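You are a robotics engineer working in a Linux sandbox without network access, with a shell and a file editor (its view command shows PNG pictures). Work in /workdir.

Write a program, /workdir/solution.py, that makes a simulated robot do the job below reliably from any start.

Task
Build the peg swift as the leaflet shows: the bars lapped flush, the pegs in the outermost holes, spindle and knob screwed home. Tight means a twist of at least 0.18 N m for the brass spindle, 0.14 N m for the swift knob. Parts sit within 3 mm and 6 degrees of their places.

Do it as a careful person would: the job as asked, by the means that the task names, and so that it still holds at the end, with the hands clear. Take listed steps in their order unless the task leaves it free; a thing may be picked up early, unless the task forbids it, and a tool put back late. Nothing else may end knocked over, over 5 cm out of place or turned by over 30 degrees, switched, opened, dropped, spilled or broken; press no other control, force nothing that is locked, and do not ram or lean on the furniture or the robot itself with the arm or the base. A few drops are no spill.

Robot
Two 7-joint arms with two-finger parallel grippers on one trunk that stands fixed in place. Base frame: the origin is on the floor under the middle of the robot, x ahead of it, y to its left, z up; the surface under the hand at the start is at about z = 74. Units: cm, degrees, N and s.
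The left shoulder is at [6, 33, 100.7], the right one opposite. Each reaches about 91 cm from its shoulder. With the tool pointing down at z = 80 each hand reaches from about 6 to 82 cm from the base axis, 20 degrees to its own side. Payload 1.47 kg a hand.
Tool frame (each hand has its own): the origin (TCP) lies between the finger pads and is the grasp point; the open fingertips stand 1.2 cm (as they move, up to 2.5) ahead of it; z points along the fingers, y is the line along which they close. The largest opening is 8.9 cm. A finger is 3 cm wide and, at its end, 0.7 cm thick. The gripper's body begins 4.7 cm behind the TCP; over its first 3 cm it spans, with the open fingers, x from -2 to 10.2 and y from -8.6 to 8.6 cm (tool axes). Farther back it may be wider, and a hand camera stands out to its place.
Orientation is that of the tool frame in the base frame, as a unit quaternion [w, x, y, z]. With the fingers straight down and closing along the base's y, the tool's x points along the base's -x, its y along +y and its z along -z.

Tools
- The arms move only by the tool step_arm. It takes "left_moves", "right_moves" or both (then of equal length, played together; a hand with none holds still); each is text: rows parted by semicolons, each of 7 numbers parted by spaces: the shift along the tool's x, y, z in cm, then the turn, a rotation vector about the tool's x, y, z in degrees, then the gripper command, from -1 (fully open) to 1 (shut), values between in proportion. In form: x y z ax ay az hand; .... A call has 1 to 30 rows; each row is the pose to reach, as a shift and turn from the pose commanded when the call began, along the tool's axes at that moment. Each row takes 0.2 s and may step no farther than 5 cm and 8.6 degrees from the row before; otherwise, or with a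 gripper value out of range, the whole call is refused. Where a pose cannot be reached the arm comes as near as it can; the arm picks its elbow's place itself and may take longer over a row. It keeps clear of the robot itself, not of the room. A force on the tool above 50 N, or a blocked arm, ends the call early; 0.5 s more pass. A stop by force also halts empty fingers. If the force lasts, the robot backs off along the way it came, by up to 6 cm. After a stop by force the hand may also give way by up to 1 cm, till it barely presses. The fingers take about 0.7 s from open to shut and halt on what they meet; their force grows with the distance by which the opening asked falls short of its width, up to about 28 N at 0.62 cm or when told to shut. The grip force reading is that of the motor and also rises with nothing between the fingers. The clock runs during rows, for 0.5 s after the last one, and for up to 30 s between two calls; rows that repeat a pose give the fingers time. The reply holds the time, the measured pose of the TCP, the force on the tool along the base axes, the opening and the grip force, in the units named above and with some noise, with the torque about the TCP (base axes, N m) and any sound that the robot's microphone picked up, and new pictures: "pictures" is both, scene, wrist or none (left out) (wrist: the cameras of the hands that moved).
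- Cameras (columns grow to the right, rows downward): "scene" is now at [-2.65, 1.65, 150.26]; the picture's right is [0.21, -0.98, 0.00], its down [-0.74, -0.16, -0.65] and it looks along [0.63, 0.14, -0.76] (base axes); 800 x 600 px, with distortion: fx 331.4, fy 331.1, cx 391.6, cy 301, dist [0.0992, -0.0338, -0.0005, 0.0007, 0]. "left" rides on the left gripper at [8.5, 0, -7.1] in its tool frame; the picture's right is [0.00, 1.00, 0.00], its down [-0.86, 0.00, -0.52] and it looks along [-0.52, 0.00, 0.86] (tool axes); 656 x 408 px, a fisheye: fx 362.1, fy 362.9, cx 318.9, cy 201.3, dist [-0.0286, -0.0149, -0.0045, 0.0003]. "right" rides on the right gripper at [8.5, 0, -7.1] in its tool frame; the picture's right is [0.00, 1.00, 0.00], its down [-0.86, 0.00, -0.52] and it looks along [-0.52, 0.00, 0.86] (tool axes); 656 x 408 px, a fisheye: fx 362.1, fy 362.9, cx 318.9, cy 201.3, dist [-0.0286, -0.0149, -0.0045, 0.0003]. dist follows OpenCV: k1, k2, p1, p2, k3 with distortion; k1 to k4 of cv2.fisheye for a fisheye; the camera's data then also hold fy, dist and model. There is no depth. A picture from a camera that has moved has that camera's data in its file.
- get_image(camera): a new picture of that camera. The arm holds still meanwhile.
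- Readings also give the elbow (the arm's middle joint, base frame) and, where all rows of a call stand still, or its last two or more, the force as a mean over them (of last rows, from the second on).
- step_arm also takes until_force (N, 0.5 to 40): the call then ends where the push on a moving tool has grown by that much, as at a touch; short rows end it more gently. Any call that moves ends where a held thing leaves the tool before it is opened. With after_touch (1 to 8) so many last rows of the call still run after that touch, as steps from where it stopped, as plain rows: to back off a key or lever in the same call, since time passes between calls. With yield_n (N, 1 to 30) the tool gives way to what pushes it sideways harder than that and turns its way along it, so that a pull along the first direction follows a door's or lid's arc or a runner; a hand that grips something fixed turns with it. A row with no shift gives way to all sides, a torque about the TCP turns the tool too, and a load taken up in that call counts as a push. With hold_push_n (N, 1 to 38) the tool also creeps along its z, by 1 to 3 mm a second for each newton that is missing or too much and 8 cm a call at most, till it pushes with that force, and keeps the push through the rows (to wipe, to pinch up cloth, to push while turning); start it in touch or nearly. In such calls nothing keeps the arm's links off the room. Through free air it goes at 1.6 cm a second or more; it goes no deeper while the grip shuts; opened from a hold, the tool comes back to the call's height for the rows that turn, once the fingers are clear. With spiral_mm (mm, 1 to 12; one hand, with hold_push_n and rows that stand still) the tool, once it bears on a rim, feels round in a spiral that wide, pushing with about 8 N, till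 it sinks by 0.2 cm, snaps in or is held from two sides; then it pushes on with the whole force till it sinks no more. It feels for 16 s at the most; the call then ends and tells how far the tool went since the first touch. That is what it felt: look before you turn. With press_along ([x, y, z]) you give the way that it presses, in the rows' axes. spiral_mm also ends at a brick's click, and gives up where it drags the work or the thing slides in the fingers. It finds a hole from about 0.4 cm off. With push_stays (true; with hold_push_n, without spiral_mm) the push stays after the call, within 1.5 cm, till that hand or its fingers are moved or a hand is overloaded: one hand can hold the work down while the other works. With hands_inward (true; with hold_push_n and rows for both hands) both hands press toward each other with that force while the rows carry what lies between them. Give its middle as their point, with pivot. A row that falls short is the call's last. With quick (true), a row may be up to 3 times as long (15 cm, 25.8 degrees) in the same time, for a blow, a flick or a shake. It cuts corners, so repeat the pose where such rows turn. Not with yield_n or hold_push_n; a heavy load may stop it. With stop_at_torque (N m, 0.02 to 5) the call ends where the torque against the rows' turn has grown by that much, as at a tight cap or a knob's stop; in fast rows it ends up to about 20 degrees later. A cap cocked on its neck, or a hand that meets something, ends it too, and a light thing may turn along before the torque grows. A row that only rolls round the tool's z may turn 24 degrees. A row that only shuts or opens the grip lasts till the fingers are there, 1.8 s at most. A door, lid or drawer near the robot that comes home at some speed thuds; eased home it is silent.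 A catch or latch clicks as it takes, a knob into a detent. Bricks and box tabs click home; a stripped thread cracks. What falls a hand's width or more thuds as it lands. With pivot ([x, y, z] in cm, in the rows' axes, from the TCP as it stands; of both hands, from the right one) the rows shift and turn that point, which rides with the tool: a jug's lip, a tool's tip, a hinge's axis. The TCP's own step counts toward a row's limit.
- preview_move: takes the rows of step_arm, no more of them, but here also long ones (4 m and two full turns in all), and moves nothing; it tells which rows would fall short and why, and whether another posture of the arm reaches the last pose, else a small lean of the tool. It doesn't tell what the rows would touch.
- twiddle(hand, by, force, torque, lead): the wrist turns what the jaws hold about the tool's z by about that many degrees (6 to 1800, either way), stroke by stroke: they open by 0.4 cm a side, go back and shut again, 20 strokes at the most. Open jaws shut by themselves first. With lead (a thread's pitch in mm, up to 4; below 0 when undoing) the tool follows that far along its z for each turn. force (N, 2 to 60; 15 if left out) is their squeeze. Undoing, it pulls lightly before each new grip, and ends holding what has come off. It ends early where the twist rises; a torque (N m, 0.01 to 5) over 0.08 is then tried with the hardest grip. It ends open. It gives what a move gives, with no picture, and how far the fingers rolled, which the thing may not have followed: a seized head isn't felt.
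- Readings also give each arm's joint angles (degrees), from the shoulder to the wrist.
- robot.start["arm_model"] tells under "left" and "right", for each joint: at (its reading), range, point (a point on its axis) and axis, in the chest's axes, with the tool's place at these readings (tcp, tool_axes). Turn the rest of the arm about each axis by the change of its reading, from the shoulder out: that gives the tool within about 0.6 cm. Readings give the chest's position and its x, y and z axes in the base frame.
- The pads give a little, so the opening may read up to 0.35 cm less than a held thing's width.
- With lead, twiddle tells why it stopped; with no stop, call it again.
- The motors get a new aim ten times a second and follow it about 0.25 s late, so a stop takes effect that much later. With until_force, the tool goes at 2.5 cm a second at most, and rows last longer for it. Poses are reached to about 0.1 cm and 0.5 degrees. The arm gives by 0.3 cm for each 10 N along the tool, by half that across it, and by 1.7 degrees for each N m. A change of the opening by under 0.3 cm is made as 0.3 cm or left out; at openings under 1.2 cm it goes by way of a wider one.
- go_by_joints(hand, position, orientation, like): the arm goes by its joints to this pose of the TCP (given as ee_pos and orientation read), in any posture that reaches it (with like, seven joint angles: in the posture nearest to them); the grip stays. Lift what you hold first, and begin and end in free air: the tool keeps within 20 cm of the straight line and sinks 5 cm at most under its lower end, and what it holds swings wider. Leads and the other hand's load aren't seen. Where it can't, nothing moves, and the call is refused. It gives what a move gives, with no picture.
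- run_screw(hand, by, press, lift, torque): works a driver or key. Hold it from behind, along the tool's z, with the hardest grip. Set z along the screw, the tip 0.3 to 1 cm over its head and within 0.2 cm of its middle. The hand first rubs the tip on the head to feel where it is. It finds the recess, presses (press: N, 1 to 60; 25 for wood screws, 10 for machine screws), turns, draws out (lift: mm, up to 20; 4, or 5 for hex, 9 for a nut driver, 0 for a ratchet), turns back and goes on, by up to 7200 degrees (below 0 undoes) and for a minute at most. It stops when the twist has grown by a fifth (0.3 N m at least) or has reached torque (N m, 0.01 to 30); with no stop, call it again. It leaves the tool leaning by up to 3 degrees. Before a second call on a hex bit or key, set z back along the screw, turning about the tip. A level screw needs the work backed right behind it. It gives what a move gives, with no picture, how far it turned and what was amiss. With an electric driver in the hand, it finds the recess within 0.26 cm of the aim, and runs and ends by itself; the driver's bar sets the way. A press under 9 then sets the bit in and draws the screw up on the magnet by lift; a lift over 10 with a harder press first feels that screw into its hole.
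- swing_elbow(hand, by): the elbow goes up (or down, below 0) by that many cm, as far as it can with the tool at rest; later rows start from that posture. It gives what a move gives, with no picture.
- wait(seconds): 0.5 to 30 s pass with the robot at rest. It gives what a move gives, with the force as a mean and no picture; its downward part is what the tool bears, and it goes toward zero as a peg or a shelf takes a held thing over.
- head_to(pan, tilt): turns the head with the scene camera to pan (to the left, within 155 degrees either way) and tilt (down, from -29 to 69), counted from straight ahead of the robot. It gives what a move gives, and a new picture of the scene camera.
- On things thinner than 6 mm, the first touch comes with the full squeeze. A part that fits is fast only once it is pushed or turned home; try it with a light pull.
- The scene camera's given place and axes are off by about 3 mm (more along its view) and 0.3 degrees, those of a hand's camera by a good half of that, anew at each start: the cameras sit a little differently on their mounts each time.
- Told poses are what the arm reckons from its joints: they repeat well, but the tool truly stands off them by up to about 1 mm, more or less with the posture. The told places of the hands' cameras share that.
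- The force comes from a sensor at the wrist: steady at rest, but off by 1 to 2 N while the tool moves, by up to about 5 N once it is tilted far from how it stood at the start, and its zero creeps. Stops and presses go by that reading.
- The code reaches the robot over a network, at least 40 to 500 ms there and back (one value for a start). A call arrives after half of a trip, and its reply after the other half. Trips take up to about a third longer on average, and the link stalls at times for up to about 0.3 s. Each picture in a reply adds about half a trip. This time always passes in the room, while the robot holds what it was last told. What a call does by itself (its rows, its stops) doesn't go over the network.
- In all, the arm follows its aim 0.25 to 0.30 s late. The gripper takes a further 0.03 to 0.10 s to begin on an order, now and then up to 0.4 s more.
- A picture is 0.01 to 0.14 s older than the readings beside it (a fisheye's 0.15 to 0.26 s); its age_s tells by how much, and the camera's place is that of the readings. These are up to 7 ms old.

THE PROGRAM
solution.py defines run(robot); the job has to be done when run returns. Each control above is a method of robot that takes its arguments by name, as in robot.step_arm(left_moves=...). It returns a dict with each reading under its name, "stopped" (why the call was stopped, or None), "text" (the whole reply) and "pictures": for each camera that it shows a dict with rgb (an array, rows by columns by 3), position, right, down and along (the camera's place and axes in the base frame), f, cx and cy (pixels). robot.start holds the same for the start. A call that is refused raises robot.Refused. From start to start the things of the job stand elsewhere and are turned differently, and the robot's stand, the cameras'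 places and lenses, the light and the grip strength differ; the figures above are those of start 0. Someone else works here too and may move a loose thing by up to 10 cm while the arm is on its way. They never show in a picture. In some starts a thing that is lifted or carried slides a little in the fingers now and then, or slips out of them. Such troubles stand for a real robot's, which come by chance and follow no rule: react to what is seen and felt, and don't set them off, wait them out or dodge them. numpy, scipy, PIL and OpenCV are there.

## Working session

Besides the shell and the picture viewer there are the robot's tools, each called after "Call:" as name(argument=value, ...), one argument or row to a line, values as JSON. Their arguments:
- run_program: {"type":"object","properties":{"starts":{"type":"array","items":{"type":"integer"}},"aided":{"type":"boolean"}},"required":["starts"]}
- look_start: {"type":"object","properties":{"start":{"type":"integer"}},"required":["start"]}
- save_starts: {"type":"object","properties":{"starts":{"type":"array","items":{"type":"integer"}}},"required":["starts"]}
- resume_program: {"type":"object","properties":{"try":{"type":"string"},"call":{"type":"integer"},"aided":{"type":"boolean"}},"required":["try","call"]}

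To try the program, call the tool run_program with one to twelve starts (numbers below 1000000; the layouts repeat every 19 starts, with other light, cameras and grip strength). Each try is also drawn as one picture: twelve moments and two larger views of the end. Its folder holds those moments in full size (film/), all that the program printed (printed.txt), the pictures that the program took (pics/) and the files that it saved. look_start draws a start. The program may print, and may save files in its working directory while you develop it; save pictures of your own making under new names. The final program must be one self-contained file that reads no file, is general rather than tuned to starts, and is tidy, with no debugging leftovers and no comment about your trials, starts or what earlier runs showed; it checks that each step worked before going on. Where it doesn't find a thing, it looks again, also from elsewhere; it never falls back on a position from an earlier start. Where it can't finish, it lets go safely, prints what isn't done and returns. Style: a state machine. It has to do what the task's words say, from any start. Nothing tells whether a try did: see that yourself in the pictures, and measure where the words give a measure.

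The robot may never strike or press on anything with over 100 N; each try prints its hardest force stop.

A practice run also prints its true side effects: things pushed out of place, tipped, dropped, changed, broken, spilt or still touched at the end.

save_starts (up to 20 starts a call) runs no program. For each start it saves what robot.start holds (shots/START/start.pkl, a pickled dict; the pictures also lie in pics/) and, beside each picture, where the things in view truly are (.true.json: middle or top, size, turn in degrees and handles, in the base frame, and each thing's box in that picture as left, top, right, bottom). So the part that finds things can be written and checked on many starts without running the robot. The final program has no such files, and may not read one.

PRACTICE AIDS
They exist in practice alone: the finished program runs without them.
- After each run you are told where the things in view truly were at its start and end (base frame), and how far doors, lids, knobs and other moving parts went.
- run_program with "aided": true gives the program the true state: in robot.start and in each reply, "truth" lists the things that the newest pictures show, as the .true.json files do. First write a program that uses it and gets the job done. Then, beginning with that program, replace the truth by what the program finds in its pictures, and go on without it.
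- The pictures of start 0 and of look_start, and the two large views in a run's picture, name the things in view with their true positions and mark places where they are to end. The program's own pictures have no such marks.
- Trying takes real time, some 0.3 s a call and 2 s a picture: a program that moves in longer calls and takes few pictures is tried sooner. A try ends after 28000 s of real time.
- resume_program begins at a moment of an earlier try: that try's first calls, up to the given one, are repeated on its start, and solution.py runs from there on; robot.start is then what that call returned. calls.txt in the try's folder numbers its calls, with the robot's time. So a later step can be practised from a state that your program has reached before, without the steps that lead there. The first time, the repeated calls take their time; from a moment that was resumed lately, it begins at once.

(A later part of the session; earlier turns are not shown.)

```bash
cd /workdir && cat dev/src/50_plan.py
```

```text
# ---------------------------------------------------------------- planning

PEGGING_BEARING = -110.0
FINGER_GAPS = (1.0, 0.55)


@dataclasses.dataclass
class Transfer:
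    """A way to take a thing and carry it to where the hand looks at its goal."""

    hand: Hand
    grasp: Grasp
    opening: float
    goal: Pose = None
    route: list = None


class Planner:
    """Chooses the site, places to put things aside, grasps and routes."""

    def __init__(self, bench, hands):
        self.bench, self.hands = bench, hands

    @property
    def free_air(self):
        """The height above which the hands may swing about."""
        return self.bench.table_z + 25.0

    def is_clear(self, poses, opening, obstacles, margin, load=None):
        """Whether the hand, and a load given by its shape and its pose in the hand, keep a margin from obstacles."""
        fingers = finger_boxes(opening)
        tips, body = (np.concatenate([corners(box) for box in boxes]) for boxes in (fingers[:2], BODY_BOXES))
        for tool in poses:
            near = tool.to_local(obstacles[np.linalg.norm(obstacles - tool.at, axis=1) < 34])
            if (box_distance(near, fingers) < margin or box_distance(near, BODY_BOXES) < margin + 0.4
                    or tool.to_parent(body)[:, 2].min() < self.bench.table_z + 0.8
                    or tool.to_parent(tips)[:, 2].min() < self.bench.table_z + 0.05
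                    or load and box_distance(load[1].to_local(near), load[0].box[None]) < margin):
                return False
        return True

    # -- the site

    def room(self, thing, points, site):
        """How far points of a loose thing lie from the space that the swift needs before that thing is built in."""
        bench = self.bench
        x, y, z = np.moveaxis(site.to_local(points), -1, 0)
        from_feet = -crossed(LOWER_FOOT.length, LOWER_FOOT.width)(x, y)
        from_rotor = np.hypot(x, y) - ROTOR_RADIUS
        if thing in (bench.upper_arm, bench.knob) or (thing.astray and thing in bench.pegs):
            return from_rotor.min(-1) - 1.5
        return np.where(z > 5, from_rotor - 0.5, from_feet - 1.5).min(-1)

    def in_the_way(self, site, slack):
        return [thing for thing in self.bench.parts[1:]
                if thing.pose and not thing.built and self.room(thing, thing.points, site) < slack]

    def out_of_reach(self):
        """The loose parts that no hand can take in a way that serves to build them in."""
        return [thing for thing in self.bench.parts if thing.pose and not thing.built
                and not any(self.takes(thing, np.zeros((0, 3)), False, self.hands))]

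    def can_take(self, thing, *ignored):
        """Whether a hand can grip a thing and lift it out."""
        obstacles = self.bench.obstacles(thing, *ignored)
        return any(self.way_up(transfer.hand, thing.pose @ transfer.grasp.tool, 11.0, (thing.shape, transfer.grasp.held), obstacles)
                   for transfer, _ in itertools.islice(self.takes(thing, obstacles, True, self.hands), 8))

    def crowding(self, thing):
        """The loose parts that keep the hands from a thing."""
        if self.can_take(thing):
            return []
        return [part for part in self.bench.parts
                if part.pose and not part.built and part is not thing and self.can_take(thing, part)]

    def stretch(self, place):
        return max(flat_distance(place, hand.chain.shoulder) for hand in self.hands)

    def room_on_table(self, site):
        ends = np.concatenate([site.turned(quarter).to_parent(corners(LOWER_FOOT.box)) for quarter in (0, 90)])
        return self.bench.depth_on_table(ends).min()

    def leeway(self, site):
        """How much room is to spare between the swift and the table's edge or the things that have to stay."""
        staying = [thing for thing in self.bench.known(*self.bench.parts) if not (thing.built or thing.astray)]
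        return min([self.room_on_table(site) - 1.5] + [self.room(thing, thing.points, site) - 1 for thing in staying])

    def choose_site(self):
        """The pose for the lower foot, in reach of both hands, for which the fewest parts have to give way."""
        options = []
        for place in lattice(np.arange(46, 72, 1.5), np.arange(-16, 26, 1.5), (self.bench.table_z,)):
            stretch = self.stretch(place)
            for yaw in range(0, 90, 15) if stretch < 68 else ():
                site = Pose.level(place, yaw)
                spare = self.leeway(site)
                if spare > 0:
                    cost = len(self.in_the_way(site, 1.0)) + 0.06 * max(stretch - 61, 0) + 0.1 * max(3 - spare, 0)
                    options.append((cost, site))
        if not options:
            raise Setback("there is no room for the swift")
        return min(options, key=lambda option: option[0])[1]

    def site_serves(self):
        return self.stretch(self.bench.site.at) < 69 and self.leeway(self.bench.site) > -1

    def goals(self, thing):
        """The poses, alike by symmetry, in which a thing may come to rest on the swift."""
        bench = self.bench
        place, yaws = at_height(bench.site.at, bench.table_z + thing.rest), np.arange(0, 360, 20)
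        if thing in bench.pegs:
            end = min(bench.free_holes(), key=lambda hole: abs(wrap(hole - PEGGING_BEARING)))
            place = bench.hole(end)
        elif thing in bench.feet:
            yaws = bench.site.yaw + 90 * bench.feet.index(thing) + np.array([0, 180])
        elif thing in bench.arms:
            lower = bench.lower_arm.pose.yaw if bench.lower_arm.built else self.first_rotor_yaw()
            yaws = lower + 90 * bench.arms.index(thing) + np.array([0, 180])
        return [Pose.level(place, yaw) for yaw in yaws]

    def nearest_goal(self, thing, yaw):
        return min(self.goals(thing), key=lambda goal: abs(wrap(goal.yaw - yaw)))

    def is_in_place(self, thing):
        """Whether a part that is not counted as built in sits on the swift all the same."""
        pose = thing.pose
        return (self.bench.lower_foot.built and flat_distance(pose.at, self.bench.site.at) < 0.6 and pose.axes[2, 2] > 0.99
                and thing.seat - 0.4 < pose.at[2] - self.bench.table_z < thing.rest + 0.35)

    def first_rotor_yaw(self):
        """The lower arm's yaw from which three quarter turns for the pegs leave least to turn at the end."""
        return min((PEGGING_BEARING, PEGGING_BEARING + 90), key=lambda yaw: self.left_to_turn(yaw - 270))

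    def left_to_turn(self, yaw):
        """The clockwise turn that brings the lower arm from a yaw to where the leaflet shows it."""
        return (yaw - self.bench.site.yaw - 45 + 2.5) % 180 - 2.5

    def suits(self, thing, hand, tool):
        """Whether a hand can do the rest of a step from this pose on the swift."""
        if thing is self.bench.knob:
            joints = hand.chain.posture(tool)
            return tool.axes[2, 2] < -0.99 and joints is not None and hand.chain.roll_sign * joints[6] < 0
        if thing in self.bench.pegs:
            inward = -tool.axes[:, 2] @ heading(PEGGING_BEARING)
            return inward > 0.3 or (inward > -0.05 and abs(wrap(tool.yaw - PEGGING_BEARING)) < 75)
        return True

    # -- grasps and routes

    def way_down(self, hand, pose):
        """The joints in free air over a pose and the poses down to it, or None."""
        top = hand.chain.raised(pose, self.free_air)
        joints = hand.chain.posture(top)
        return None if joints is None else (joints, between(top, pose))

    @staticmethod
    def hover(hand, tool):
        """Where the hand looks at a thing before it takes it."""
        return hand.chain.raised(tool, tool.at[2] + 8.0)

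    def takes(self, thing, obstacles, any_way, hands):
        """The ways to take a thing, the best first, each with the arm's joints at the grasp."""
        grasps, options = thing.shape.grasps(thing.pose, any_way), []
        for hand, grasp in itertools.product(hands, grasps):
            tool = thing.pose @ grasp.tool
            spare = hand.chain.spare_reach(tool.shifted(2.5 * UP))
            if spare > 1.0:
                facing = abs(wrap(tool.yaw - bearing(hand.chain.shoulder - tool.at)))
                options += [(grasp.cost + 1.5 * narrow + facing / 120 + 0.2 * max(5 - spare, 0)
                             + flat_distance(tool.at, hand.chain.shoulder) / 30, Transfer(hand, grasp, thing.shape.width + 2 * gap))
                            for narrow, gap in enumerate(FINGER_GAPS)]
        for _, transfer in sorted(options, key=lambda option: option[0]):
            hand, tool = transfer.hand, thing.pose @ transfer.grasp.tool
            hover, above = self.hover(hand, tool), tool.shifted(2.5 * UP)
            last = between(hover, above) + between(above, tool)
            if self.is_clear(last[::-1], transfer.opening, obstacles, 0.4):
                way = self.way_down(hand, hover)
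                if way and self.is_clear(way[1], transfer.opening, obstacles, 1.0):
                    joints = hand.chain.follow(way[1] + last, way[0])
                    if joints is not None:
                        yield transfer, joints

    def way_up(self, hand, start, lift, load, obstacles):
        """The poses that lift a load, also off the swift's pin, or None if something is in the way."""
        lifted = start.shifted(2.5 * UP)
        poses = [lifted] + between(lifted, hand.chain.raised(start, start.at[2] + lift))
        overhead = obstacles[flat_distance(obstacles, self.bench.site.at) > 0.8]
        return poses if self.is_clear(poses, load[0].width, overhead, 0.1, load) else None

    def route(self, hand, joints, start, stops, load, obstacles):
        """The poses that carry a load from the start to the first of the stops; the arm must reach the others too."""
        onward = [pose for pair in itertools.pairwise(stops) for pose in between(*pair)]
        for winding in (0, 1, -1):
            for lift in (6.0, 11.0, 16.0) if abs(wrap(stops[0].yaw - start.yaw) + 360 * winding) < 300 else ():
                rising = self.way_up(hand, start, max(lift, stops[0].at[2] - start.at[2]), load, obstacles)
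                if rising is None:
                    break
                last = hand.chain.raised(stops[0], rising[-1].at[2])
                poses = between(rising[-1], last, winding=winding) + between(last, stops[0])
                clear = self.is_clear(rising[-1:] + poses, load[0].width, obstacles, 1.0, load)
                if (clear or lift == 6.0) and hand.chain.follow(rising + poses + onward, joints) is None:
                    break
                if clear:
                    return rising + poses
        return None

    @staticmethod
    def viewpoint(hand, thing, place):
        """Where the hand looks at its load and the swift, given its pose with the load in place."""
        ahead, aside, up = thing.shape.view
        left = heading(place.yaw + 90)
        return place.shifted(ahead * heading(place.yaw) + math.copysign(aside, left @ (hand.chain.shoulder - place.at)) * left
                             + (thing.entry - thing.rest + up) * UP)

    def complete(self, thing, transfer, joints, goals, obstacles, aside):
        """The transfer with a goal and a route, or None. aside: the goals are places on the bare table."""
        hand, held = transfer.hand, transfer.grasp.held
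        start = thing.pose @ transfer.grasp.tool
        places = [(goal @ held.inverse(), goal) for goal in goals]
        tried = 0
        for place, goal in sorted(places, key=lambda entry: abs(wrap(entry[0].yaw - bearing(hand.chain.shoulder - entry[0].at)))
                                  + 0.3 * abs(wrap(entry[0].yaw - start.yaw))):
            over = place.shifted((1.5 if aside else thing.entry - thing.rest) * UP)
            stops = [place.shifted(4 * UP) if aside else self.viewpoint(hand, thing, place), over, place]
            if (min(map(hand.chain.spare_reach, stops)) > 1.0 and (aside or self.suits(thing, hand, place))
                    and self.is_clear(stops[1:], thing.shape.width + 2 * FINGER_GAPS[1], obstacles, 0.1)):
                route = self.route(hand, joints, start, stops, (thing.shape, held), obstacles)
                if route:
                    return dataclasses.replace(transfer, goal=goal, route=route)
                tried += 1
                if tried == 10:
                    break
        return None

    def to_swift(self, thing, ignored=()):
        """A transfer that builds a thing in, or None. Pegs are for the right hand, on its own side of the swift."""
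        obstacles, goals, hands = self.bench.obstacles(thing, *ignored), self.goals(thing), self.hands
        if thing in self.bench.pegs:
            hands = self.hands[1:] if thing.pose.at[1] < self.bench.site.at[1] - 6 else []
        for transfer, joints in itertools.islice(self.takes(thing, obstacles, False, hands), 10):
            transfer = self.complete(thing, transfer, joints, goals, obstacles, aside=False)
            if transfer:
                return transfer
        return None

    # -- making room

    def free_places(self, thing, rest):
        """Resting poses clear of the swift and of all else, the handiest first and then ever more unlike ones."""
        bench, shape, options = self.bench, thing.shape, []
        others = spatial.KDTree(bench.obstacles(thing)[:, :2])
        places = lattice(np.arange(42, 82, 2.0), np.arange(-58, 66, 2.0), (bench.table_z,))
        stretch = np.min([flat_distance(places, hand.chain.shoulder) for hand in self.hands], 0)
        roaming = 2.0 if abs(rest.axes[2, 2]) > 0.9 else 6.0
        for turned in (0,) if shape.is_round(rest) else range(-165, 181, 15):
            pose = rest.turned(thing.pose.yaw + turned, ORIGIN.at)
            points = places[:, None] + pose.to_parent(shape.skin[::len(shape.skin) // 200 * 10 + 3])
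            gaps = others.query(points[..., :2], distance_upper_bound=8)[0].min(1).clip(max=7)
            free = (gaps > 3.5) & (bench.depth_on_table(points).min(1) > roaming) & (self.room(thing, points, bench.site) > 2.5)
            costs = flat_distance(places, thing.pose.at) + abs(turned) / 8 + 3 * (stretch - 60).clip(0) - 2 * gaps
            options += [(cost, pose.shifted(place)) for cost, place in zip(costs[free], places[free])]
        offered = []
        for _, pose in sorted(options, key=lambda option: option[0]):
            if all(flat_distance(pose.at, other.at) + abs(wrap(pose.yaw - other.yaw)) / 4 > 7 + len(offered) / 3
                   for other in offered):
                offered.append(pose)
                yield pose

    def is_handy(self, thing, pose):
        """Whether a thing could be built in from a pose once the site is cleared or, if it is upset, be righted."""
        bench = self.bench
        ignored = self.in_the_way(bench.site, 1.0) + [bar for bar in bench.feet[:1] if not bar.built]
        with bench.supposing():
            thing.pose = pose
            if thing.shape.is_upset(pose):
                return any(joints[5] > 35 for _, joints in self.takes(thing, bench.obstacles(thing), False, self.hands))
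            return self.to_swift(thing, ignored=ignored) is not None

    def aside(self, thing):
        """A transfer to a free place that is handy, or None."""
        obstacles = self.bench.obstacles(thing)
        takes = list(itertools.islice(self.takes(thing, obstacles, True, self.hands), 8))
        for rest in thing.shape.rests if takes else ():
            for pose in itertools.islice(self.free_places(thing, rest), 40):
                handy = all(self.is_handy(thing, pose.turned(turned).shifted(0.7 * AHEAD)) for turned in (-5, 5))
                goals = [pose.turned(yaw) for yaw in range(0, 360, 30)] if thing.shape.is_round(rest) else [pose]
                for transfer, joints in takes if handy else ():
                    transfer = self.complete(thing, transfer, joints, goals, obstacles, aside=True)
                    if transfer:
                        return transfer
        return None

    def drag(self, shift, degrees, bar):
        """A transfer that shifts and turns a topmost bar of the swift, or None."""
        bench = self.bench
        shares = spaced(0, 1, 1 / max(np.linalg.norm(shift) / 0.6, abs(degrees) / 3))[1:]
        for transfer, joints in itertools.islice(self.takes(bar, bench.obstacles(bar), True, self.hands), 10):
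            tool = bar.pose @ transfer.grasp.tool
            route = [tool.turned(share * degrees, bench.site.at).shifted(share * shift) for share in shares]
            if (abs(tool.axes[2, 1]) < 0.05 and self.is_clear(route, transfer.opening, bench.obstacles(*bench.swift), 0.3)
                    and transfer.hand.chain.follow(route, joints) is not None):
                return dataclasses.replace(transfer, route=route)
        return None

    def slides_clear(self, shift, degrees, *pushed):
        """Whether the swift can be dragged without coming closer to loose things than it should, or than it is."""
        bench = self.bench
        others, gaps = spatial.KDTree(bench.obstacles(*bench.swift, *pushed)), []
        for share in np.linspace(0, 1, 14) ** 1.5:
            with bench.supposing():
                bench.move_top_bars(share * shift, share * degrees)
                gaps.append(others.query(np.concatenate([part.points for part in bench.swift]), distance_upper_bound=3)[0].min())
            if gaps[-1] < min(gaps[0], 1.2) - 0.15:
                return False
        return gaps[-1] > 2

    def frees(self, thing, shift, degrees):
        with self.bench.supposing():
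            self.bench.move_top_bars(shift, degrees)
            return self.can_take(thing)

    def drags(self):
        """Shifts and turns that leave the swift on the table: the least first, but first all to sites that serve."""
        bench, options = self.bench, []
        for shift, degrees in itertools.product(lattice(*[np.arange(-15, 16, 2.5)] * 2, (0,)), (0, -20, 20, -40, 40)):
            with bench.supposing():
                bench.move_top_bars(shift, degrees)
                if self.room_on_table(bench.site) > 0:
                    options.append((np.linalg.norm(shift) + abs(degrees) / 10 + 30 * (not self.site_serves()), shift, degrees))
        return [motion for _, *motion in sorted(options, key=lambda option: option[0])]

    def best_drag(self, thing):
        """The shift and turn of the swift that lets a hand at a thing or brings it to a better site, or None.

        Where the swift has no room to give way, it first pushes the thing toward where there is more.
        """
        hemmed_in = not self.can_take(thing)
        if not (self.can_take(thing, *self.bench.swift) if hemmed_in else not self.site_serves()):
            return None
        drags = self.drags()
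        useful = itertools.takewhile(lambda drag: hemmed_in or drag[0].any() or drag[1], drags)
        for shift, degrees in itertools.islice((drag for drag in useful if self.slides_clear(*drag)), 60):
            if (all(self.frees(thing, shift + 0.7 * heading(way), degrees) for way in (0, 120, 240))
                    and self.drag(shift, degrees, self.bench.top_bars[-1])):
                return shift, degrees
        toward = 12 * heading(bearing(thing.pose.at - self.bench.site.at))
        pushes = sorted(drags, key=lambda drag: flat_distance(drag[0], toward))[:40] if hemmed_in else ()
        return next((drag for drag in pushes if self.slides_clear(*drag, thing) and self.drag(*drag, self.bench.top_bars[-1])), None)
```

```bash
cd /workdir && sed -n 1,300p dev/src/60_skills.py
```

```text
# ---------------------------------------------------------------- seeing

def level_fit(pictures, outline, pose, spread=(1.0, 1.0, 0.01, 3.0), reaches=(8, 4, 2, 2)):
    """Fits a shift and a turn about the vertical. Returns the pose and the share of the outline that shows."""
    def posed(values):
        return pose.shifted(values[:3]).turned(values[3])

    values, share = fit(pictures, outline, posed, spread, reaches)
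    return posed(values), share


def free_fit(pictures, outline, frame, pose, spread):
    """Fits shifts along a frame's axes and turns about them. Returns the pose in that frame and the share."""
    def posed(values):
        return Pose(values[:3], from_rotvec(values[3:])) @ pose

    for _ in range(3):
        values, share = fit(pictures, outline, lambda values: frame @ posed(values), spread)
        pose = posed(values)
        if np.abs(values / spread).max() < 3.5:
            break
    return pose, share


def find_near(picture, outline, pose, turns, distance=2.1):
    """Like level_fit, for a pose that is known only to within a distance and some turns."""
    steps = spaced(-distance, distance, 0.3)
    return level_fit([picture], outline, search([picture], outline, map(pose.turned, turns), lattice(steps, steps, (0,)), 0.25))


def lapped(bars):
    """The outline of one bar, or of two lapped ones, in the frame of the lower."""
    def outline(eye):
        return np.concatenate([placed(bar.shape.outline if bar is bars[-1] else bar.shape.sides,
                                      bars[0].pose.inverse() @ bar.pose, eye) for bar in bars])
    return outline


class Sight:
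    """Keeps the bench up to date from the cameras' pictures."""

    LEAST_SHARE = 0.35

    def __init__(self, rig, bench, hands):
        self.rig, self.bench, self.hands = rig, bench, hands
        self.scene_offset = np.zeros(3)

    def scene(self, pan, tilt):
        picture = Picture(self.rig.call("head_to", pan=pan, tilt=tilt)["pictures"]["scene"])
        picture.camera = picture.told.shifted(self.scene_offset)
        return picture.without([hand.pose.to_parent(corners(box + [[-1.5], [1.5]]))
                                for hand in self.hands for box in (*BODY_BOXES, *finger_boxes(hand.opening))])

    def mount(self, pictures, bar):
        """How a hand camera truly sits, from pictures of a bar with the hand turned all round."""
        pose, _ = find_near(pictures[0], bar.shape.outline, bar.pose, bar.shape.turns)

        def posed(values):
            for picture in pictures:
                picture.remount(values[3:])
            return pose.shifted(values[0] * AHEAD + values[1] * LEFT).turned(values[2])

        values, share = fit(pictures, bar.shape.outline, posed, (1, 1, 3) + (0.2,) * 6, (16, 8, 4, 2, 2))
        if share < 0.6:
            raise Setback("the pictures of a hand camera do not agree")
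        found = posed(values)
        self.scene_offset += found.at - bar.pose.at
        self.bench.shift_all(found.at - bar.pose.at)
        return values[3:]

    def uncovered(self, picture, things, level):
        """The picture without the other parts, as far as they stand above a level."""
        others = [part.points for part in self.bench.known(*things, self.bench.rack, self.bench.leaflet)]
        return picture.without([points[points[:, 2] > level] for points in others])

    def locate(self, picture, thing, grip):
        """Finds a loose thing near the place where it was last seen, and with it the bars beside the grip."""
        pose, share = find_near(picture, thing.shape.outline, thing.pose, thing.shape.turns)
        if share < self.LEAST_SHARE:
            raise Setback(f"the {thing.name} is not where it was")
        thing.pose = pose
        for bar in self.bench.known(thing):
            if isinstance(bar.shape, Bar) and not bar.built and flat_distance(bar.points, grip).min() < 7:
                pose, share = find_near(picture, bar.shape.outline, bar.pose, bar.shape.turns, 1.2)
                bar.pose = pose if share > 0.6 else bar.pose

    def find_stray(self, pictures, thing, guess):
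        """The pose of a thing that lies in any way near a guess, on the table or on other things, or None."""
        shape, steps, found = thing.shape, spaced(-9, 9, 0.45), [(None, 0.5)]
        twins = [other.points for other in self.bench.known(thing) if other.shape.tint == shape.tint]
        pictures = [picture.without(twins) for picture in pictures]
        for lies in shape.lies(guess.yaw):
            poses = [lie.shifted(at_height(guess.at, self.bench.table_z + level)) for lie in lies for level in spaced(0, 9, 1.2)]
            start = search(pictures, shape.outline, poses, lattice(steps, steps, (0,)), 0.3, 60)
            views = [self.uncovered(picture, [thing], start.to_parent(shape.skin)[:, 2].max() + 1) for picture in pictures]
            correction, share = free_fit(views, shape.outline, start, ORIGIN, (0.5, 0.5, 0.5, 5, 5, 5))
            found.append((start @ correction, share))
        return max(found, key=lambda entry: min(entry[1], 0.7))[0]

    def locate_bars(self, picture, bars):
        """Where the lower of some lapped bars of the swift now is."""
        old, outline = bars[0].pose, lapped(bars)
        picture = self.uncovered(picture, bars, old.at[2] + bars[0].shape.top + 0.3)
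        pose, share = max(level_fit([picture], outline, old), find_near(picture, outline, old, range(-44, 45, 2)),
                          key=lambda found: found[1])
        if share < self.LEAST_SHARE:
            raise Setback("the swift is not where it was")
        return pose

    def locate_swift(self, picture):
        """Finds the swift by its topmost bars."""
        bars = self.bench.top_bars
        if bars:
            old, pose = bars[0].pose, self.locate_bars(picture, bars)
            self.bench.move_top_bars(pose.at - old.at, wrap(pose.yaw - old.yaw))

    def locate_feet(self, picture):
        """Finds how the feet are turned under the arms."""
        degrees = wrap(self.locate_bars(picture, self.bench.feet).yaw - self.bench.site.yaw)
        self.bench.move_swift(np.zeros(3), degrees)
        self.bench.turn_rotor(-degrees)

    def is_seated(self, picture, thing):
        """Whether a part of the swift shows at the height at which it is thought to be."""
        try:
            self.locate_swift(picture)
        except Setback:
            return False
        picture = self.uncovered(picture, [thing], thing.points[:, 2].max() + 0.3)
        start = search([picture], thing.shape.outline, [thing.pose], lattice((0,), (0,), spaced(-0.4, 2.4, 0.1)), 0.15)
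        pose, share = level_fit([picture], thing.shape.outline, start, (0.04, 0.04, 0.5, 1.0), (4, 2, 2))
        return share > self.LEAST_SHARE and -0.45 < pose.at[2] - thing.pose.at[2] < 0.35

    @staticmethod
    def in_hand(picture, tool, shape, held):
        """A load's pose in the hand, allowing for a slide between the pads."""
        def refit(start, handicap):
            pose, share = free_fit([picture], shape.outline, tool, start, (0.15, 0.15, 0.06, 0.3, 0.7, 1.0))
            return pose, share - handicap

        found = [(held, Sight.LEAST_SHARE), refit(held, 0.0)]
        if found[-1][1] < 0.8:
            slides = lattice((-0.5, 0, 0.5), (0,), (0, 0.4, 0.8, 1.4))
            found += [refit(held.rotated(turn(LEFT, pitch), 1.5 * UP).shifted(slide),
                            0.08 * (1 + np.linalg.norm(slide) + abs(pitch) / 7))
                      for slide in slides for pitch in (-7, 0, 7)]
        return max(found, key=lambda entry: entry[1])[0]


# ---------------------------------------------------------------- handling the parts

@dataclasses.dataclass
class Load:
    """A thing in a hand, with its pose there and the way it came."""

    hand: Hand
    thing: Thing
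    held: Pose
    route: list

    @property
    def pose(self):
        return self.hand.pose @ self.held


class Thread(typing.NamedTuple):
    """How a part is screwed home: the twist that is tight, the TCP's height over the table and the downward push."""

    twist: float
    grip_height: float
    push: float


class Builder:
    """The skills that the steps are made of."""

    def __init__(self, robot):
        self.rig = Rig(robot)
        self.left, self.right = self.hands = [Hand(self.rig, name) for name in ("left", "right")]
        self.bench = Bench(table_z=74.0)
        self.sight = Sight(self.rig, self.bench, self.hands)
        self.planner = Planner(self.bench, self.hands)
        self.load = None

    # -- moving the empty hands

    def park(self, *hands):
        for hand in hands:
            hand.rise(self.planner.free_air)
            hand.swing_to(hand.PARKED)

    def approach(self, hand, pose):
        """Brings an empty hand to a pose, by way of free air unless it is nearly there."""
        way = self.planner.way_down(hand, pose)
        if way is None:
            raise Setback(f"the {hand.name} hand can't reach {pose.at.round()}")
        joints, poses = way
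        if np.linalg.norm(hand.pose.at - pose.at) < 4 and abs(hand.joints[6] - joints[6]) < 40:
            hand.move(pose)
        else:
            hand.rise(self.planner.free_air)
            hand.swing_to(joints)
            hand.follow(poses)

    def nearest_hand(self, place):
        return min(self.hands, key=lambda hand: flat_distance(hand.chain.shoulder, place))

    def upright(self, hand, place, height, turned=0.0):
        """The hand pointing down at a height over the table, its wrist turned so far from the middle of its range."""
        return Pose(at_height(place, self.bench.table_z + height), tool_axes(bearing(hand.chain.shoulder - place) + turned))

    # -- looking round

    def survey(self):
        """Finds all things with the scene camera; the hand cameras look for what it misses."""
        bench = self.bench
        self.park(*self.hands)
        self.examine(bench.things)
        lost = bench.missing()
        bench.survey(self.sight.scene(8, 48))
        self.examine(lost)
        hints = [thing.last_pose.at for thing in bench.missing() if thing.last_pose]
        for place in [*hints, *lattice((52, 76), (-40, -12, 16, 44), (0,))]:
            lost = bench.missing()
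            if lost:
                picture, = self.look_round(self.nearest_hand(place), place, 25.0, (0,))
                bench.find_missing(TopView(picture, bench.table_z + 1.0))
                self.examine(lost)

    def look_round(self, hand, place, height, turns):
        """Pictures of a place with the wrist at several turns."""
        views = [hand.chain.raised(self.upright(hand, place, height, turned), 0) for turned in turns]
        hand.open_to(hand.WIDEST)
        self.approach(hand, views[0])
        pictures = []
        for view in views:
            hand.move(view)
            pictures.append(hand.look())
        self.park(hand)
        return pictures

    def examine(self, things):
        """Looks at the strays among some things from two sides, to find just how they lie."""
        for thing in things:
            if thing.astray and thing.pose:
                pictures = self.look_round(self.nearest_hand(thing.pose.at), thing.pose.at, 21.0, (-65, 65))
                thing.last_pose, thing.pose = thing.pose, self.sight.find_stray(pictures, thing, thing.pose)
                if thing.pose:
                    self.bench.settle(thing)

    def touch_table(self):
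        """Measures the table's height with a light touch on a bare spot."""
        bench = self.bench
        spots = lattice(np.arange(46, 66, 2.0), np.arange(-40, 41, 2.0), (0,))
        gaps = spatial.KDTree(bench.obstacles()[:, :2]).query(spots[:, :2])[0]
        spot = spots[np.argmax(np.minimum(gaps, 2 * bench.depth_on_table(spots)).clip(max=14) - np.abs(spots[:, 1]) / 20)]
        hand = self.nearest_hand(spot)
        hand.open_to(3.0)
        self.approach(hand, self.upright(hand, spot, 6.0))
        if not hand.feel(-7 * UP, 0.2):
            raise Setback("the table is not where it should be")
        bench.table_z = hand.pose.at[2] - fingertip(3.0)

    def calibrate_camera(self, hand):
        ends = [(arm, arm.pose.to_parent(end * 14 * AHEAD)) for arm in self.bench.arms if arm.pose for end in (1, -1)]
        if not ends:
            raise Setback("the swift's arms are nowhere to be seen")
        arm, place = min(ends, key=lambda end: flat_distance(end[1], hand.chain.shoulder))
        hand.mount = self.sight.mount(self.look_round(hand, place, 14.0, (-135, -45, 45, 135)), arm)

    # -- taking, carrying and setting down

    def grip(self, thing, plan):
        """Grips a thing as plan(thing) says, planning anew after a close look. Returns the transfer."""
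        hand = None
        for close_look in (True, False):
            transfer = plan(thing)
            if transfer is None:
                raise Setback(f"there is no way to take the {thing.name}")
            if hand not in (None, transfer.hand):
                self.park(hand)
            hand, tool = transfer.hand, thing.pose @ transfer.grasp.tool
            hand.open_to(transfer.opening)
            self.approach(hand, self.planner.hover(hand, tool))
            if close_look and thing.built:
                self.sight.locate_swift(hand.look())
            elif close_look:
                self.sight.locate(hand.look(), thing, tool.at)
        hand.servo(tool.shifted(2.5 * UP))
        if hand.feel(-2.5 * UP, 0.3, force=4.0):
            raise Setback(f"the fingers met something at the {thing.name}")
        hand.servo(tool, tolerance=0.08)
        hand.open_to(0)
        if not hand.holds(thing.shape):
            raise Setback(f"the fingers missed the {thing.name}")
        return transfer

    def take(self, thing, plan):
```

```bash
cd /workdir && sed -n 300,570p dev/src/60_skills.py; cat dev/src/70_machine.py
```

```text
    def take(self, thing, plan):
        """Grips a loose thing and carries it to where the hand looks at its goal. Returns the transfer."""
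        transfer = self.grip(thing, plan)
        hand, tool = transfer.hand, thing.pose @ transfer.grasp.tool
        held = transfer.grasp.held.shifted(hand.pose.to_local(tool.at) * (1, 0, 1))
        self.load = Load(hand, thing, held, [hand.pose] + transfer.route)
        self.carry()
        return transfer

    def carry(self):
        hand, route = self.load.hand, self.load.route
        try:
            hand.move(hand.pose.shifted(2.5 * UP), step=0.6)
            hand.follow(route[2:])
        finally:
            self.check_grip()

    def check_grip(self):
        if not self.load.hand.holds(self.load.thing.shape):
            raise Setback(f"the {self.load.thing.name} has slipped out")

    def check_load(self):
        """Takes a picture and finds the load in it. Returns the picture."""
        load = self.load
        self.check_grip()
        picture = load.hand.look()
        load.held = self.sight.in_hand(picture, load.hand.pose, load.thing.shape, load.held)
        load.thing.pose = load.pose
        return picture

    def let_go(self):
        load, self.load = self.load, None
        load.thing.pose = load.pose
        load.hand.release(load.thing.shape.width + 2 * FINGER_GAPS[1])

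    def set_down(self, pose):
        """Lowers the load to a resting pose on the table and lets go."""
        load = self.load
        load.hand.servo((pose @ load.held.inverse()).shifted(3 * UP))
        load.hand.feel(-4 * UP, 0.15)
        if load.pose.at[2] > pose.at[2] + 0.4:
            raise Setback(f"something lies under the {load.thing.name}")
        self.let_go()
        load.thing.pose = pose

    def put_aside(self, thing):
        """Moves a loose thing to a free place from which it can be built in. Returns whether there is one."""
        if self.planner.aside(thing) is None:
            return False
        self.park(*self.hands)
        transfer = self.take(thing, self.planner.aside)
        self.check_load()
        self.set_down(transfer.goal)
        return True

    def drag_swift(self, thing):
        """Drags the swift off a thing that it hems in, or back to a site that serves. Returns whether it did."""
        motion = self.planner.best_drag(thing) if self.bench.swift else None
        if motion is None:
            return False
        self.park(*self.hands)
        transfer = self.grip(self.bench.top_bars[-1], functools.partial(self.planner.drag, *motion))
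        transfer.hand.follow(transfer.route)
        self.bench.move_top_bars(*motion)
        transfer.hand.release(transfer.opening)
        self.sight.locate_swift(transfer.hand.look())
        return True

    def put_back(self):
        """Takes the load back the way it came."""
        load = self.load
        hand = load.hand
        nearest = np.argmin([np.linalg.norm(pose.at - hand.pose.at) for pose in load.route[1:]]) + 1
        hand.play(between(hand.pose, hand.pose.shifted(max(load.route[nearest].at[2] - hand.pose.at[2], 0) * UP), 1.0))
        hand.follow(load.route[nearest:0:-1])
        hand.servo(load.route[0].shifted(2 * UP))
        hand.feel(-2.5 * UP)
        self.let_go()

    def recover(self):
        """Leaves both hands empty, and clear of the things."""
        load = self.load
        if load:
            load.thing.pose, load.thing.astray = load.pose, True
        if load and load.hand.holds(load.thing.shape):
            try:
                self.put_back()
            except Setback:
                if load.hand.holds(load.thing.shape):
                    load.hand.feel(-20 * UP, 0.4)
                load.thing.pose = load.pose
        self.load = None
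        for hand in self.hands:
            if hand.asked_opening == 0:
                hand.open_to(min(hand.opening + 1.2, hand.WIDEST))
        self.park(*self.hands)

    # -- building

    def aim(self, planned, nudge=np.zeros(3)):
        """Looks at the load and the swift, and brings the load just over its place."""
        load = self.load
        hand, thing = load.hand, load.thing
        self.sight.locate_swift(self.check_load())
        goal = self.planner.nearest_goal(thing, planned.yaw)
        place = goal.shifted((thing.entry - thing.rest) * UP + nudge) @ load.held.inverse()
        hand.move(place.shifted(UP))
        hand.servo(place, load.held.to_parent(thing.shape.box[0, 2] * UP))

    def back_off(self):
        """Lifts the load off the swift, to where the hand looked at both."""
        load = self.load
        lift = self.bench.table_z + load.thing.entry + 1.0 - load.pose.at[2]
        load.hand.move(load.hand.pose.shifted(lift * UP), step=0.5)
        load.hand.move(load.route[-1])

    def shortfall(self):
        """How far the load is above the height at which it should come to rest."""
        return self.load.pose.at[2] - self.bench.table_z - self.load.thing.rest

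    def lower_in(self, planned):
        """Lowers the load into its place on the swift, till it rests there."""
        hand = self.load.hand
        for _ in range(4):
            self.aim(planned)
            for radius in (0.15, 0.22, 0.32, None):
                touched = hand.feel(-max(self.shortfall() + 0.6, 0.3) * UP)
                self.check_grip()
                if touched and abs(self.shortfall()) < 0.3:
                    return
                if radius is None or self.shortfall() < 0:
                    break
                hand.wiggle(radius)
            self.back_off()
        raise Setback(f"the {self.load.thing.name} does not go into its place")

    def count_in(self, thing):
        """From now on the thing belongs to the swift."""
        thing.pose = self.planner.nearest_goal(thing, thing.pose.yaw)
        thing.built, thing.astray = True, False

    def looks_seated(self, hand, thing):
        """Whether a part shows at its height on the swift, from where the hand is or else from other sides."""
        for turned in (-70, 70):
            if self.sight.is_seated(hand.look(), thing):
                return True
            self.approach(hand, self.upright(hand, thing.pose.at, max(thing.points[:, 2].max() - self.bench.table_z + 4, 13), turned))
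        return self.sight.is_seated(hand.look(), thing)

    def start_thread(self):
        """Screws the load on for most of a turn and tries it with a light pull."""
        hand = self.load.hand
        hand.roll(min(hand.room_to_roll(1), 270), 4, hold_push_n=6)
        hand.play([hand.pose.shifted(0.15 * UP)] * 2)
        if not hand.feel(0.6 * UP, 0.05, force=2.0):
            raise Setback(f"the {self.load.thing.name} has not caught its thread")

    @staticmethod
    def nip_up(hand, zero, thread):
        """Turns on in small steps, pressing the swift to the table. Returns the highest twist, as a mean of two."""
        twists, lowest = [0.0], hand.pose.at[2] - 0.4
        for step in range(20):
            hand.roll(2.5, 2.5, still=3, hold_push_n=thread.push)
            twists.append(hand.reading("moment")[2] - zero)
            twist, growing = np.mean(sorted(twists)[-2:]), max(twists) in twists[-3:]
            if (twist > thread.twist + (0.11 if growing else 0.05) or (step > 4 and twist < 0.08)
                    or hand.room_to_roll(1) < -10 or hand.pose.at[2] < lowest):
                break
        return twist

    def stroke(self, hand, zero, thread):
        """Turns what the hand grips as far as the wrist allows. Returns the twist if it rose, else zero."""
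        for _ in range(3):
            if hand.room_to_roll(1) > 20:
                stopped = hand.roll(min(hand.room_to_roll(1), 135), 4.5, hold_push_n=5, stop_at_torque=0.1)
                if stopped or hand.reading("moment")[2] - zero > 0.12:
                    return self.nip_up(hand, zero, thread)
        return 0.0

    def screw_home(self, thing, thread):
        """Screws a part down, stroke by stroke, till it takes more than the needed twist.

        Too hard a push makes the fingers slip and too light a one the swift, so each further try pushes otherwise.
        """
        bench = self.bench
        hand, opening = self.nearest_hand(bench.site.at), thing.shape.width + 1.6
        hand.open_to(opening)
        self.approach(hand, self.upright(hand, bench.site.at, thread.grip_height + 4, 145))
        zero, tries = hand.steady("moment"), 0
        for _ in range(12):
            self.sight.locate_swift(hand.look())
            hand.servo(Pose(at_height(bench.site.at, bench.table_z + thread.grip_height), tool_axes(hand.pose.yaw)), tolerance=0.08)
            hand.open_to(0)
            if not hand.holds(thing.shape):
                thing.built, thing.astray = False, True
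                raise Setback(f"the fingers missed the {thing.name}")
            twist = self.stroke(hand, zero, thread._replace(push=thread.push + (0, 0, -3, 3)[tries % 4]))
            hand.release(opening)
            if twist > thread.twist + max(0.05 - 0.01 * tries, 0.02):
                break
            tries += twist > 0.1
            hand.roll(-hand.room_to_roll(-1), 20)
        else:
            raise Setback(f"the {thing.name} does not get tight")
        thing.pose = Pose(at_height(thing.pose.at, bench.table_z + thing.seat), thing.pose.axes)
        if not self.looks_seated(hand, thing):
            raise Setback(f"the {thing.name} is tight but not home")

    def astride(self, end, height):
        """The left hand's pose over the arm that points to a bearing."""
        return Pose(at_height(self.bench.site.at + 11.0 * heading(end), self.bench.table_z + height), tool_axes(end))

    def look_at_rotor(self):
        self.approach(self.left, self.astride(PEGGING_BEARING + 180, 20.0))
        picture = self.left.look()
        self.sight.locate_swift(picture)
        return picture

    def spin(self, degrees, near):
        """Turns the arms clockwise; the left hand ends holding the one that then points near a bearing."""
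        hand = self.left
        end = near + degrees + wrap(self.bench.lower_arm.pose.yaw - near - degrees, 90)
        hand.open_to(LOWER_ARM.width + 1.4)
        self.approach(hand, self.astride(end, 14.0))
        self.sight.locate_swift(hand.look())
        start = end + wrap(self.bench.lower_arm.pose.yaw - end, 90)
        hand.servo(self.astride(start, 12.0))
        if hand.feel(-3.0 * UP, 0.4, force=5.0):
            raise Setback("the fingers met the swift's arm")
        hand.follow([self.astride(start + share * (end - degrees - start), 9.0)
                     for share in np.linspace(0, 1, 2 + int(abs(degrees) / 3))])
        hand.servo(self.astride(end - degrees, 9.0))
        hand.open_to(0)
        self.bench.turn_rotor(end - degrees - start)
        if not hand.holds(LOWER_ARM):
            raise Setback("the fingers missed the swift's arm")

    def release_rotor(self):
        self.left.release(LOWER_ARM.width + 1.4)

    def lift_both(self, left_by, right_by):
        moves = [hand.rows([hand.pose.shifted(by * UP)] * 4, hand.pose) for hand, by in zip(self.hands, (left_by, right_by))]
        self.rig.call("step_arm", **moves[0], **moves[1])

    def push_peg(self):
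        """Pushes the peg down while the left hand keeps the arm level. Returns whether it went home."""
        left, right = self.hands
        level, zero = left.pose.at[2], right.steady("contact_force")
        lowered = give = force = 0.0
        for _ in range(20):
            self.lift_both(-give, -0.3 if force < 2 else -0.15)
            self.check_grip()
            lowered, give = lowered + give, left.pose.at[2] - level
            force, gap = right.reading("mean force")[2] - zero, self.shortfall() + 1.4 * give
            if force > (4 if gap > 1.0 else 17 if gap > 0.15 else 10) or gap < -0.7:
                break
        self.lift_both(lowered, 0.03 * force)
        return gap < 0.5

    def plug_in(self, planned):
        """Sets the peg in its hole; if it lands on the rim, the next tries aim a little to each side."""
        for tries in range(8):
            self.aim(planned, 0.1 * heading(60 * tries) * (tries > 1))
            if self.push_peg():
                return
            self.back_off()
        raise Setback(f"the {self.load.thing.name} does not go into its hole")


# ---------------------------------------------------------------- the state machine

class State(enum.Enum):
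    """The states in their order, each with what it gets done."""

    CALIBRATE = "finding the table and setting up the cameras"
    LOWER_FOOT = "laying down the lower foot"
    UPPER_FOOT = "lapping the upper foot over it"
    SPINDLE = "standing the spindle in the feet"
    TIGHTEN_SPINDLE = "screwing the spindle home"
    WASHER = "putting on the washer"
    LOWER_ARM = "putting on the lower arm"
    UPPER_ARM = "lapping the upper arm over it"
    KNOB = "starting the knob on its thread"
    TIGHTEN_KNOB = "screwing the knob home"
    PEGS = "setting the pegs in the outermost holes"
    ALIGN = "turning the arms as the leaflet shows them"
    DONE = "done"
    GIVE_UP = "giving up"


class Machine:
    """Each state has an action, which returns True once the state's work is done and checked."""

    MOST_SETBACKS = 6
    MOST_ROUNDS = 24

    def __init__(self, robot):
        self.builder = Builder(robot)
        self.bench, self.planner = bench, _ = self.builder.bench, self.builder.planner
        self.rounds, self.setbacks = collections.Counter(), collections.Counter()
        self.parts = {
            State.LOWER_FOOT: bench.lower_foot,
            State.UPPER_FOOT: bench.upper_foot,
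            State.SPINDLE: bench.spindle,
            State.WASHER: bench.washer,
            State.LOWER_ARM: bench.lower_arm,
            State.UPPER_ARM: bench.upper_arm,
            State.KNOB: bench.knob,
        }
        self.actions = {
            State.CALIBRATE: self.calibrate,
            **{state: functools.partial(self.build_in, part) for state, part in self.parts.items()},
            State.TIGHTEN_SPINDLE: functools.partial(self.tighten, bench.spindle, Thread(0.18, 5.6, 8)),
            State.TIGHTEN_KNOB: functools.partial(self.tighten, bench.knob, Thread(0.14, 11.3, 5)),
            State.PEGS: self.set_peg,
            State.ALIGN: self.align,
        }

    def run(self, state=State.CALIBRATE):
        while state not in (State.DONE, State.GIVE_UP):
            state = self.advance(state)
        self.clear_hands()

    def advance(self, state):
        """Surveys the table, runs a state's action once and returns the state that follows."""
        order = list(State)
        number = order.index(state)
        self.rounds[state] += 1
        try:
            self.builder.survey()
            if self.actions[state]():
                print(f"Done: {state.value}.")
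                return order[number + 1]
        except Setback as setback:
            print(f"While {state.value}: {setback}.")
            self.setbacks[state] += 1
            self.clear_hands()
        if self.setbacks[state] >= self.MOST_SETBACKS or self.rounds[state] >= self.MOST_ROUNDS:
            print("Not done: " + "; ".join(step.value for step in order[number:order.index(State.DONE)]) + ".")
            return State.GIVE_UP
        return next((earlier for earlier in order[:number] if earlier in self.parts and not self.parts[earlier].built), state)

    def clear_hands(self):
        try:
            self.builder.recover()
        except Setback as setback:
            print(f"While clearing the hands: {setback}.")

    def calibrate(self):
        self.builder.touch_table()
        self.builder.survey()
        for hand in self.builder.hands:
            self.builder.calibrate_camera(hand)
        return True

    def made_way(self, thing):
        """Moves a part that is astray, in the way or out of easy reach, or else the swift. Returns whether it did."""
        builder, bench, planner = self.builder, self.bench, self.planner
        if not bench.swift:
            bench.planned_site = planner.choose_site()
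        elif thing is bench.upper_foot and not planner.site_serves():
            bench.lower_foot.built = False
            raise Setback("the lower foot has been moved off its site")
        strays = [part for part in bench.known(thing) if part.astray]
        intruders = [part for part in planner.in_the_way(bench.site, 0.0 if bench.swift else 1.0) if part is not thing]
        if (any(map(builder.put_aside, strays + intruders + planner.out_of_reach() + planner.crowding(thing)))
                or any(map(builder.drag_swift, intruders + [thing]))):
            return True
        if intruders:
            raise Setback(f"the {intruders[0].name} is in the way")
        return False

    def build_in(self, thing):
        builder = self.builder
        if thing.pose is None:
            raise Setback(f"the {thing.name} is nowhere to be seen")
        if self.planner.is_in_place(thing):
            builder.count_in(thing)
            return True
        if self.made_way(thing) or (self.planner.to_swift(thing) is None and builder.put_aside(thing)):
            return False
        transfer = builder.take(thing, self.planner.to_swift)
        builder.lower_in(transfer.goal)
        if thing is self.bench.knob:
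            builder.start_thread()
        builder.let_go()
        self.inspect(transfer.hand, thing)
        return True

    def inspect(self, hand, thing):
        self.builder.count_in(thing)
        if not self.builder.looks_seated(hand, thing):
            thing.built, thing.astray = False, True
            raise Setback(f"the {thing.name} does not sit in its place")

    def tighten(self, thing, thread):
        self.builder.screw_home(thing, thread)
        return True

    def set_peg(self):
        """The left hand turns a free hole to the right hand and holds the arm against its push."""
        builder, bench, planner = self.builder, self.bench, self.planner
        if not bench.free_holes():
            return True
        pegs = sorted((peg for peg in bench.pegs if peg.pose and not peg.built),
                      key=lambda peg: (not peg.astray, flat_distance(peg.pose.at, bench.site.at)))
        if not pegs:
            raise Setback("a peg is nowhere to be seen")
        builder.look_at_rotor()
        degrees = min((hole - PEGGING_BEARING + 30) % 360 - 30 for hole in bench.free_holes())
        with bench.supposing():
            bench.turn_rotor(-degrees)
            hindered = pegs[0].astray and planner.to_swift(pegs[0]) is None
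        if (hindered and builder.put_aside(pegs[0])) or builder.drag_swift(pegs[0]):
            return False
        if degrees > 110:
            builder.spin(90, PEGGING_BEARING + 180)
            builder.release_rotor()
            return False
        builder.spin(degrees, PEGGING_BEARING + 180)
        peg = next(filter(planner.to_swift, pegs), None)
        if peg is None:
            raise Setback("there is no way to take a peg")
        transfer = builder.take(peg, planner.to_swift)
        builder.plug_in(transfer.goal)
        builder.let_go()
        builder.release_rotor()
        self.inspect(transfer.hand, peg)
        return not bench.free_holes()

    def align(self):
        builder, bench = self.builder, self.bench
        builder.sight.locate_feet(builder.look_at_rotor())
        degrees = self.planner.left_to_turn(bench.lower_arm.pose.yaw)
        if degrees < 2.5:
            return True
        degrees = min(degrees, 90)
        builder.spin(degrees, PEGGING_BEARING + 225 - degrees / 2)
        builder.release_rotor()
        return False


def run(robot):
    Machine(robot).run()
```

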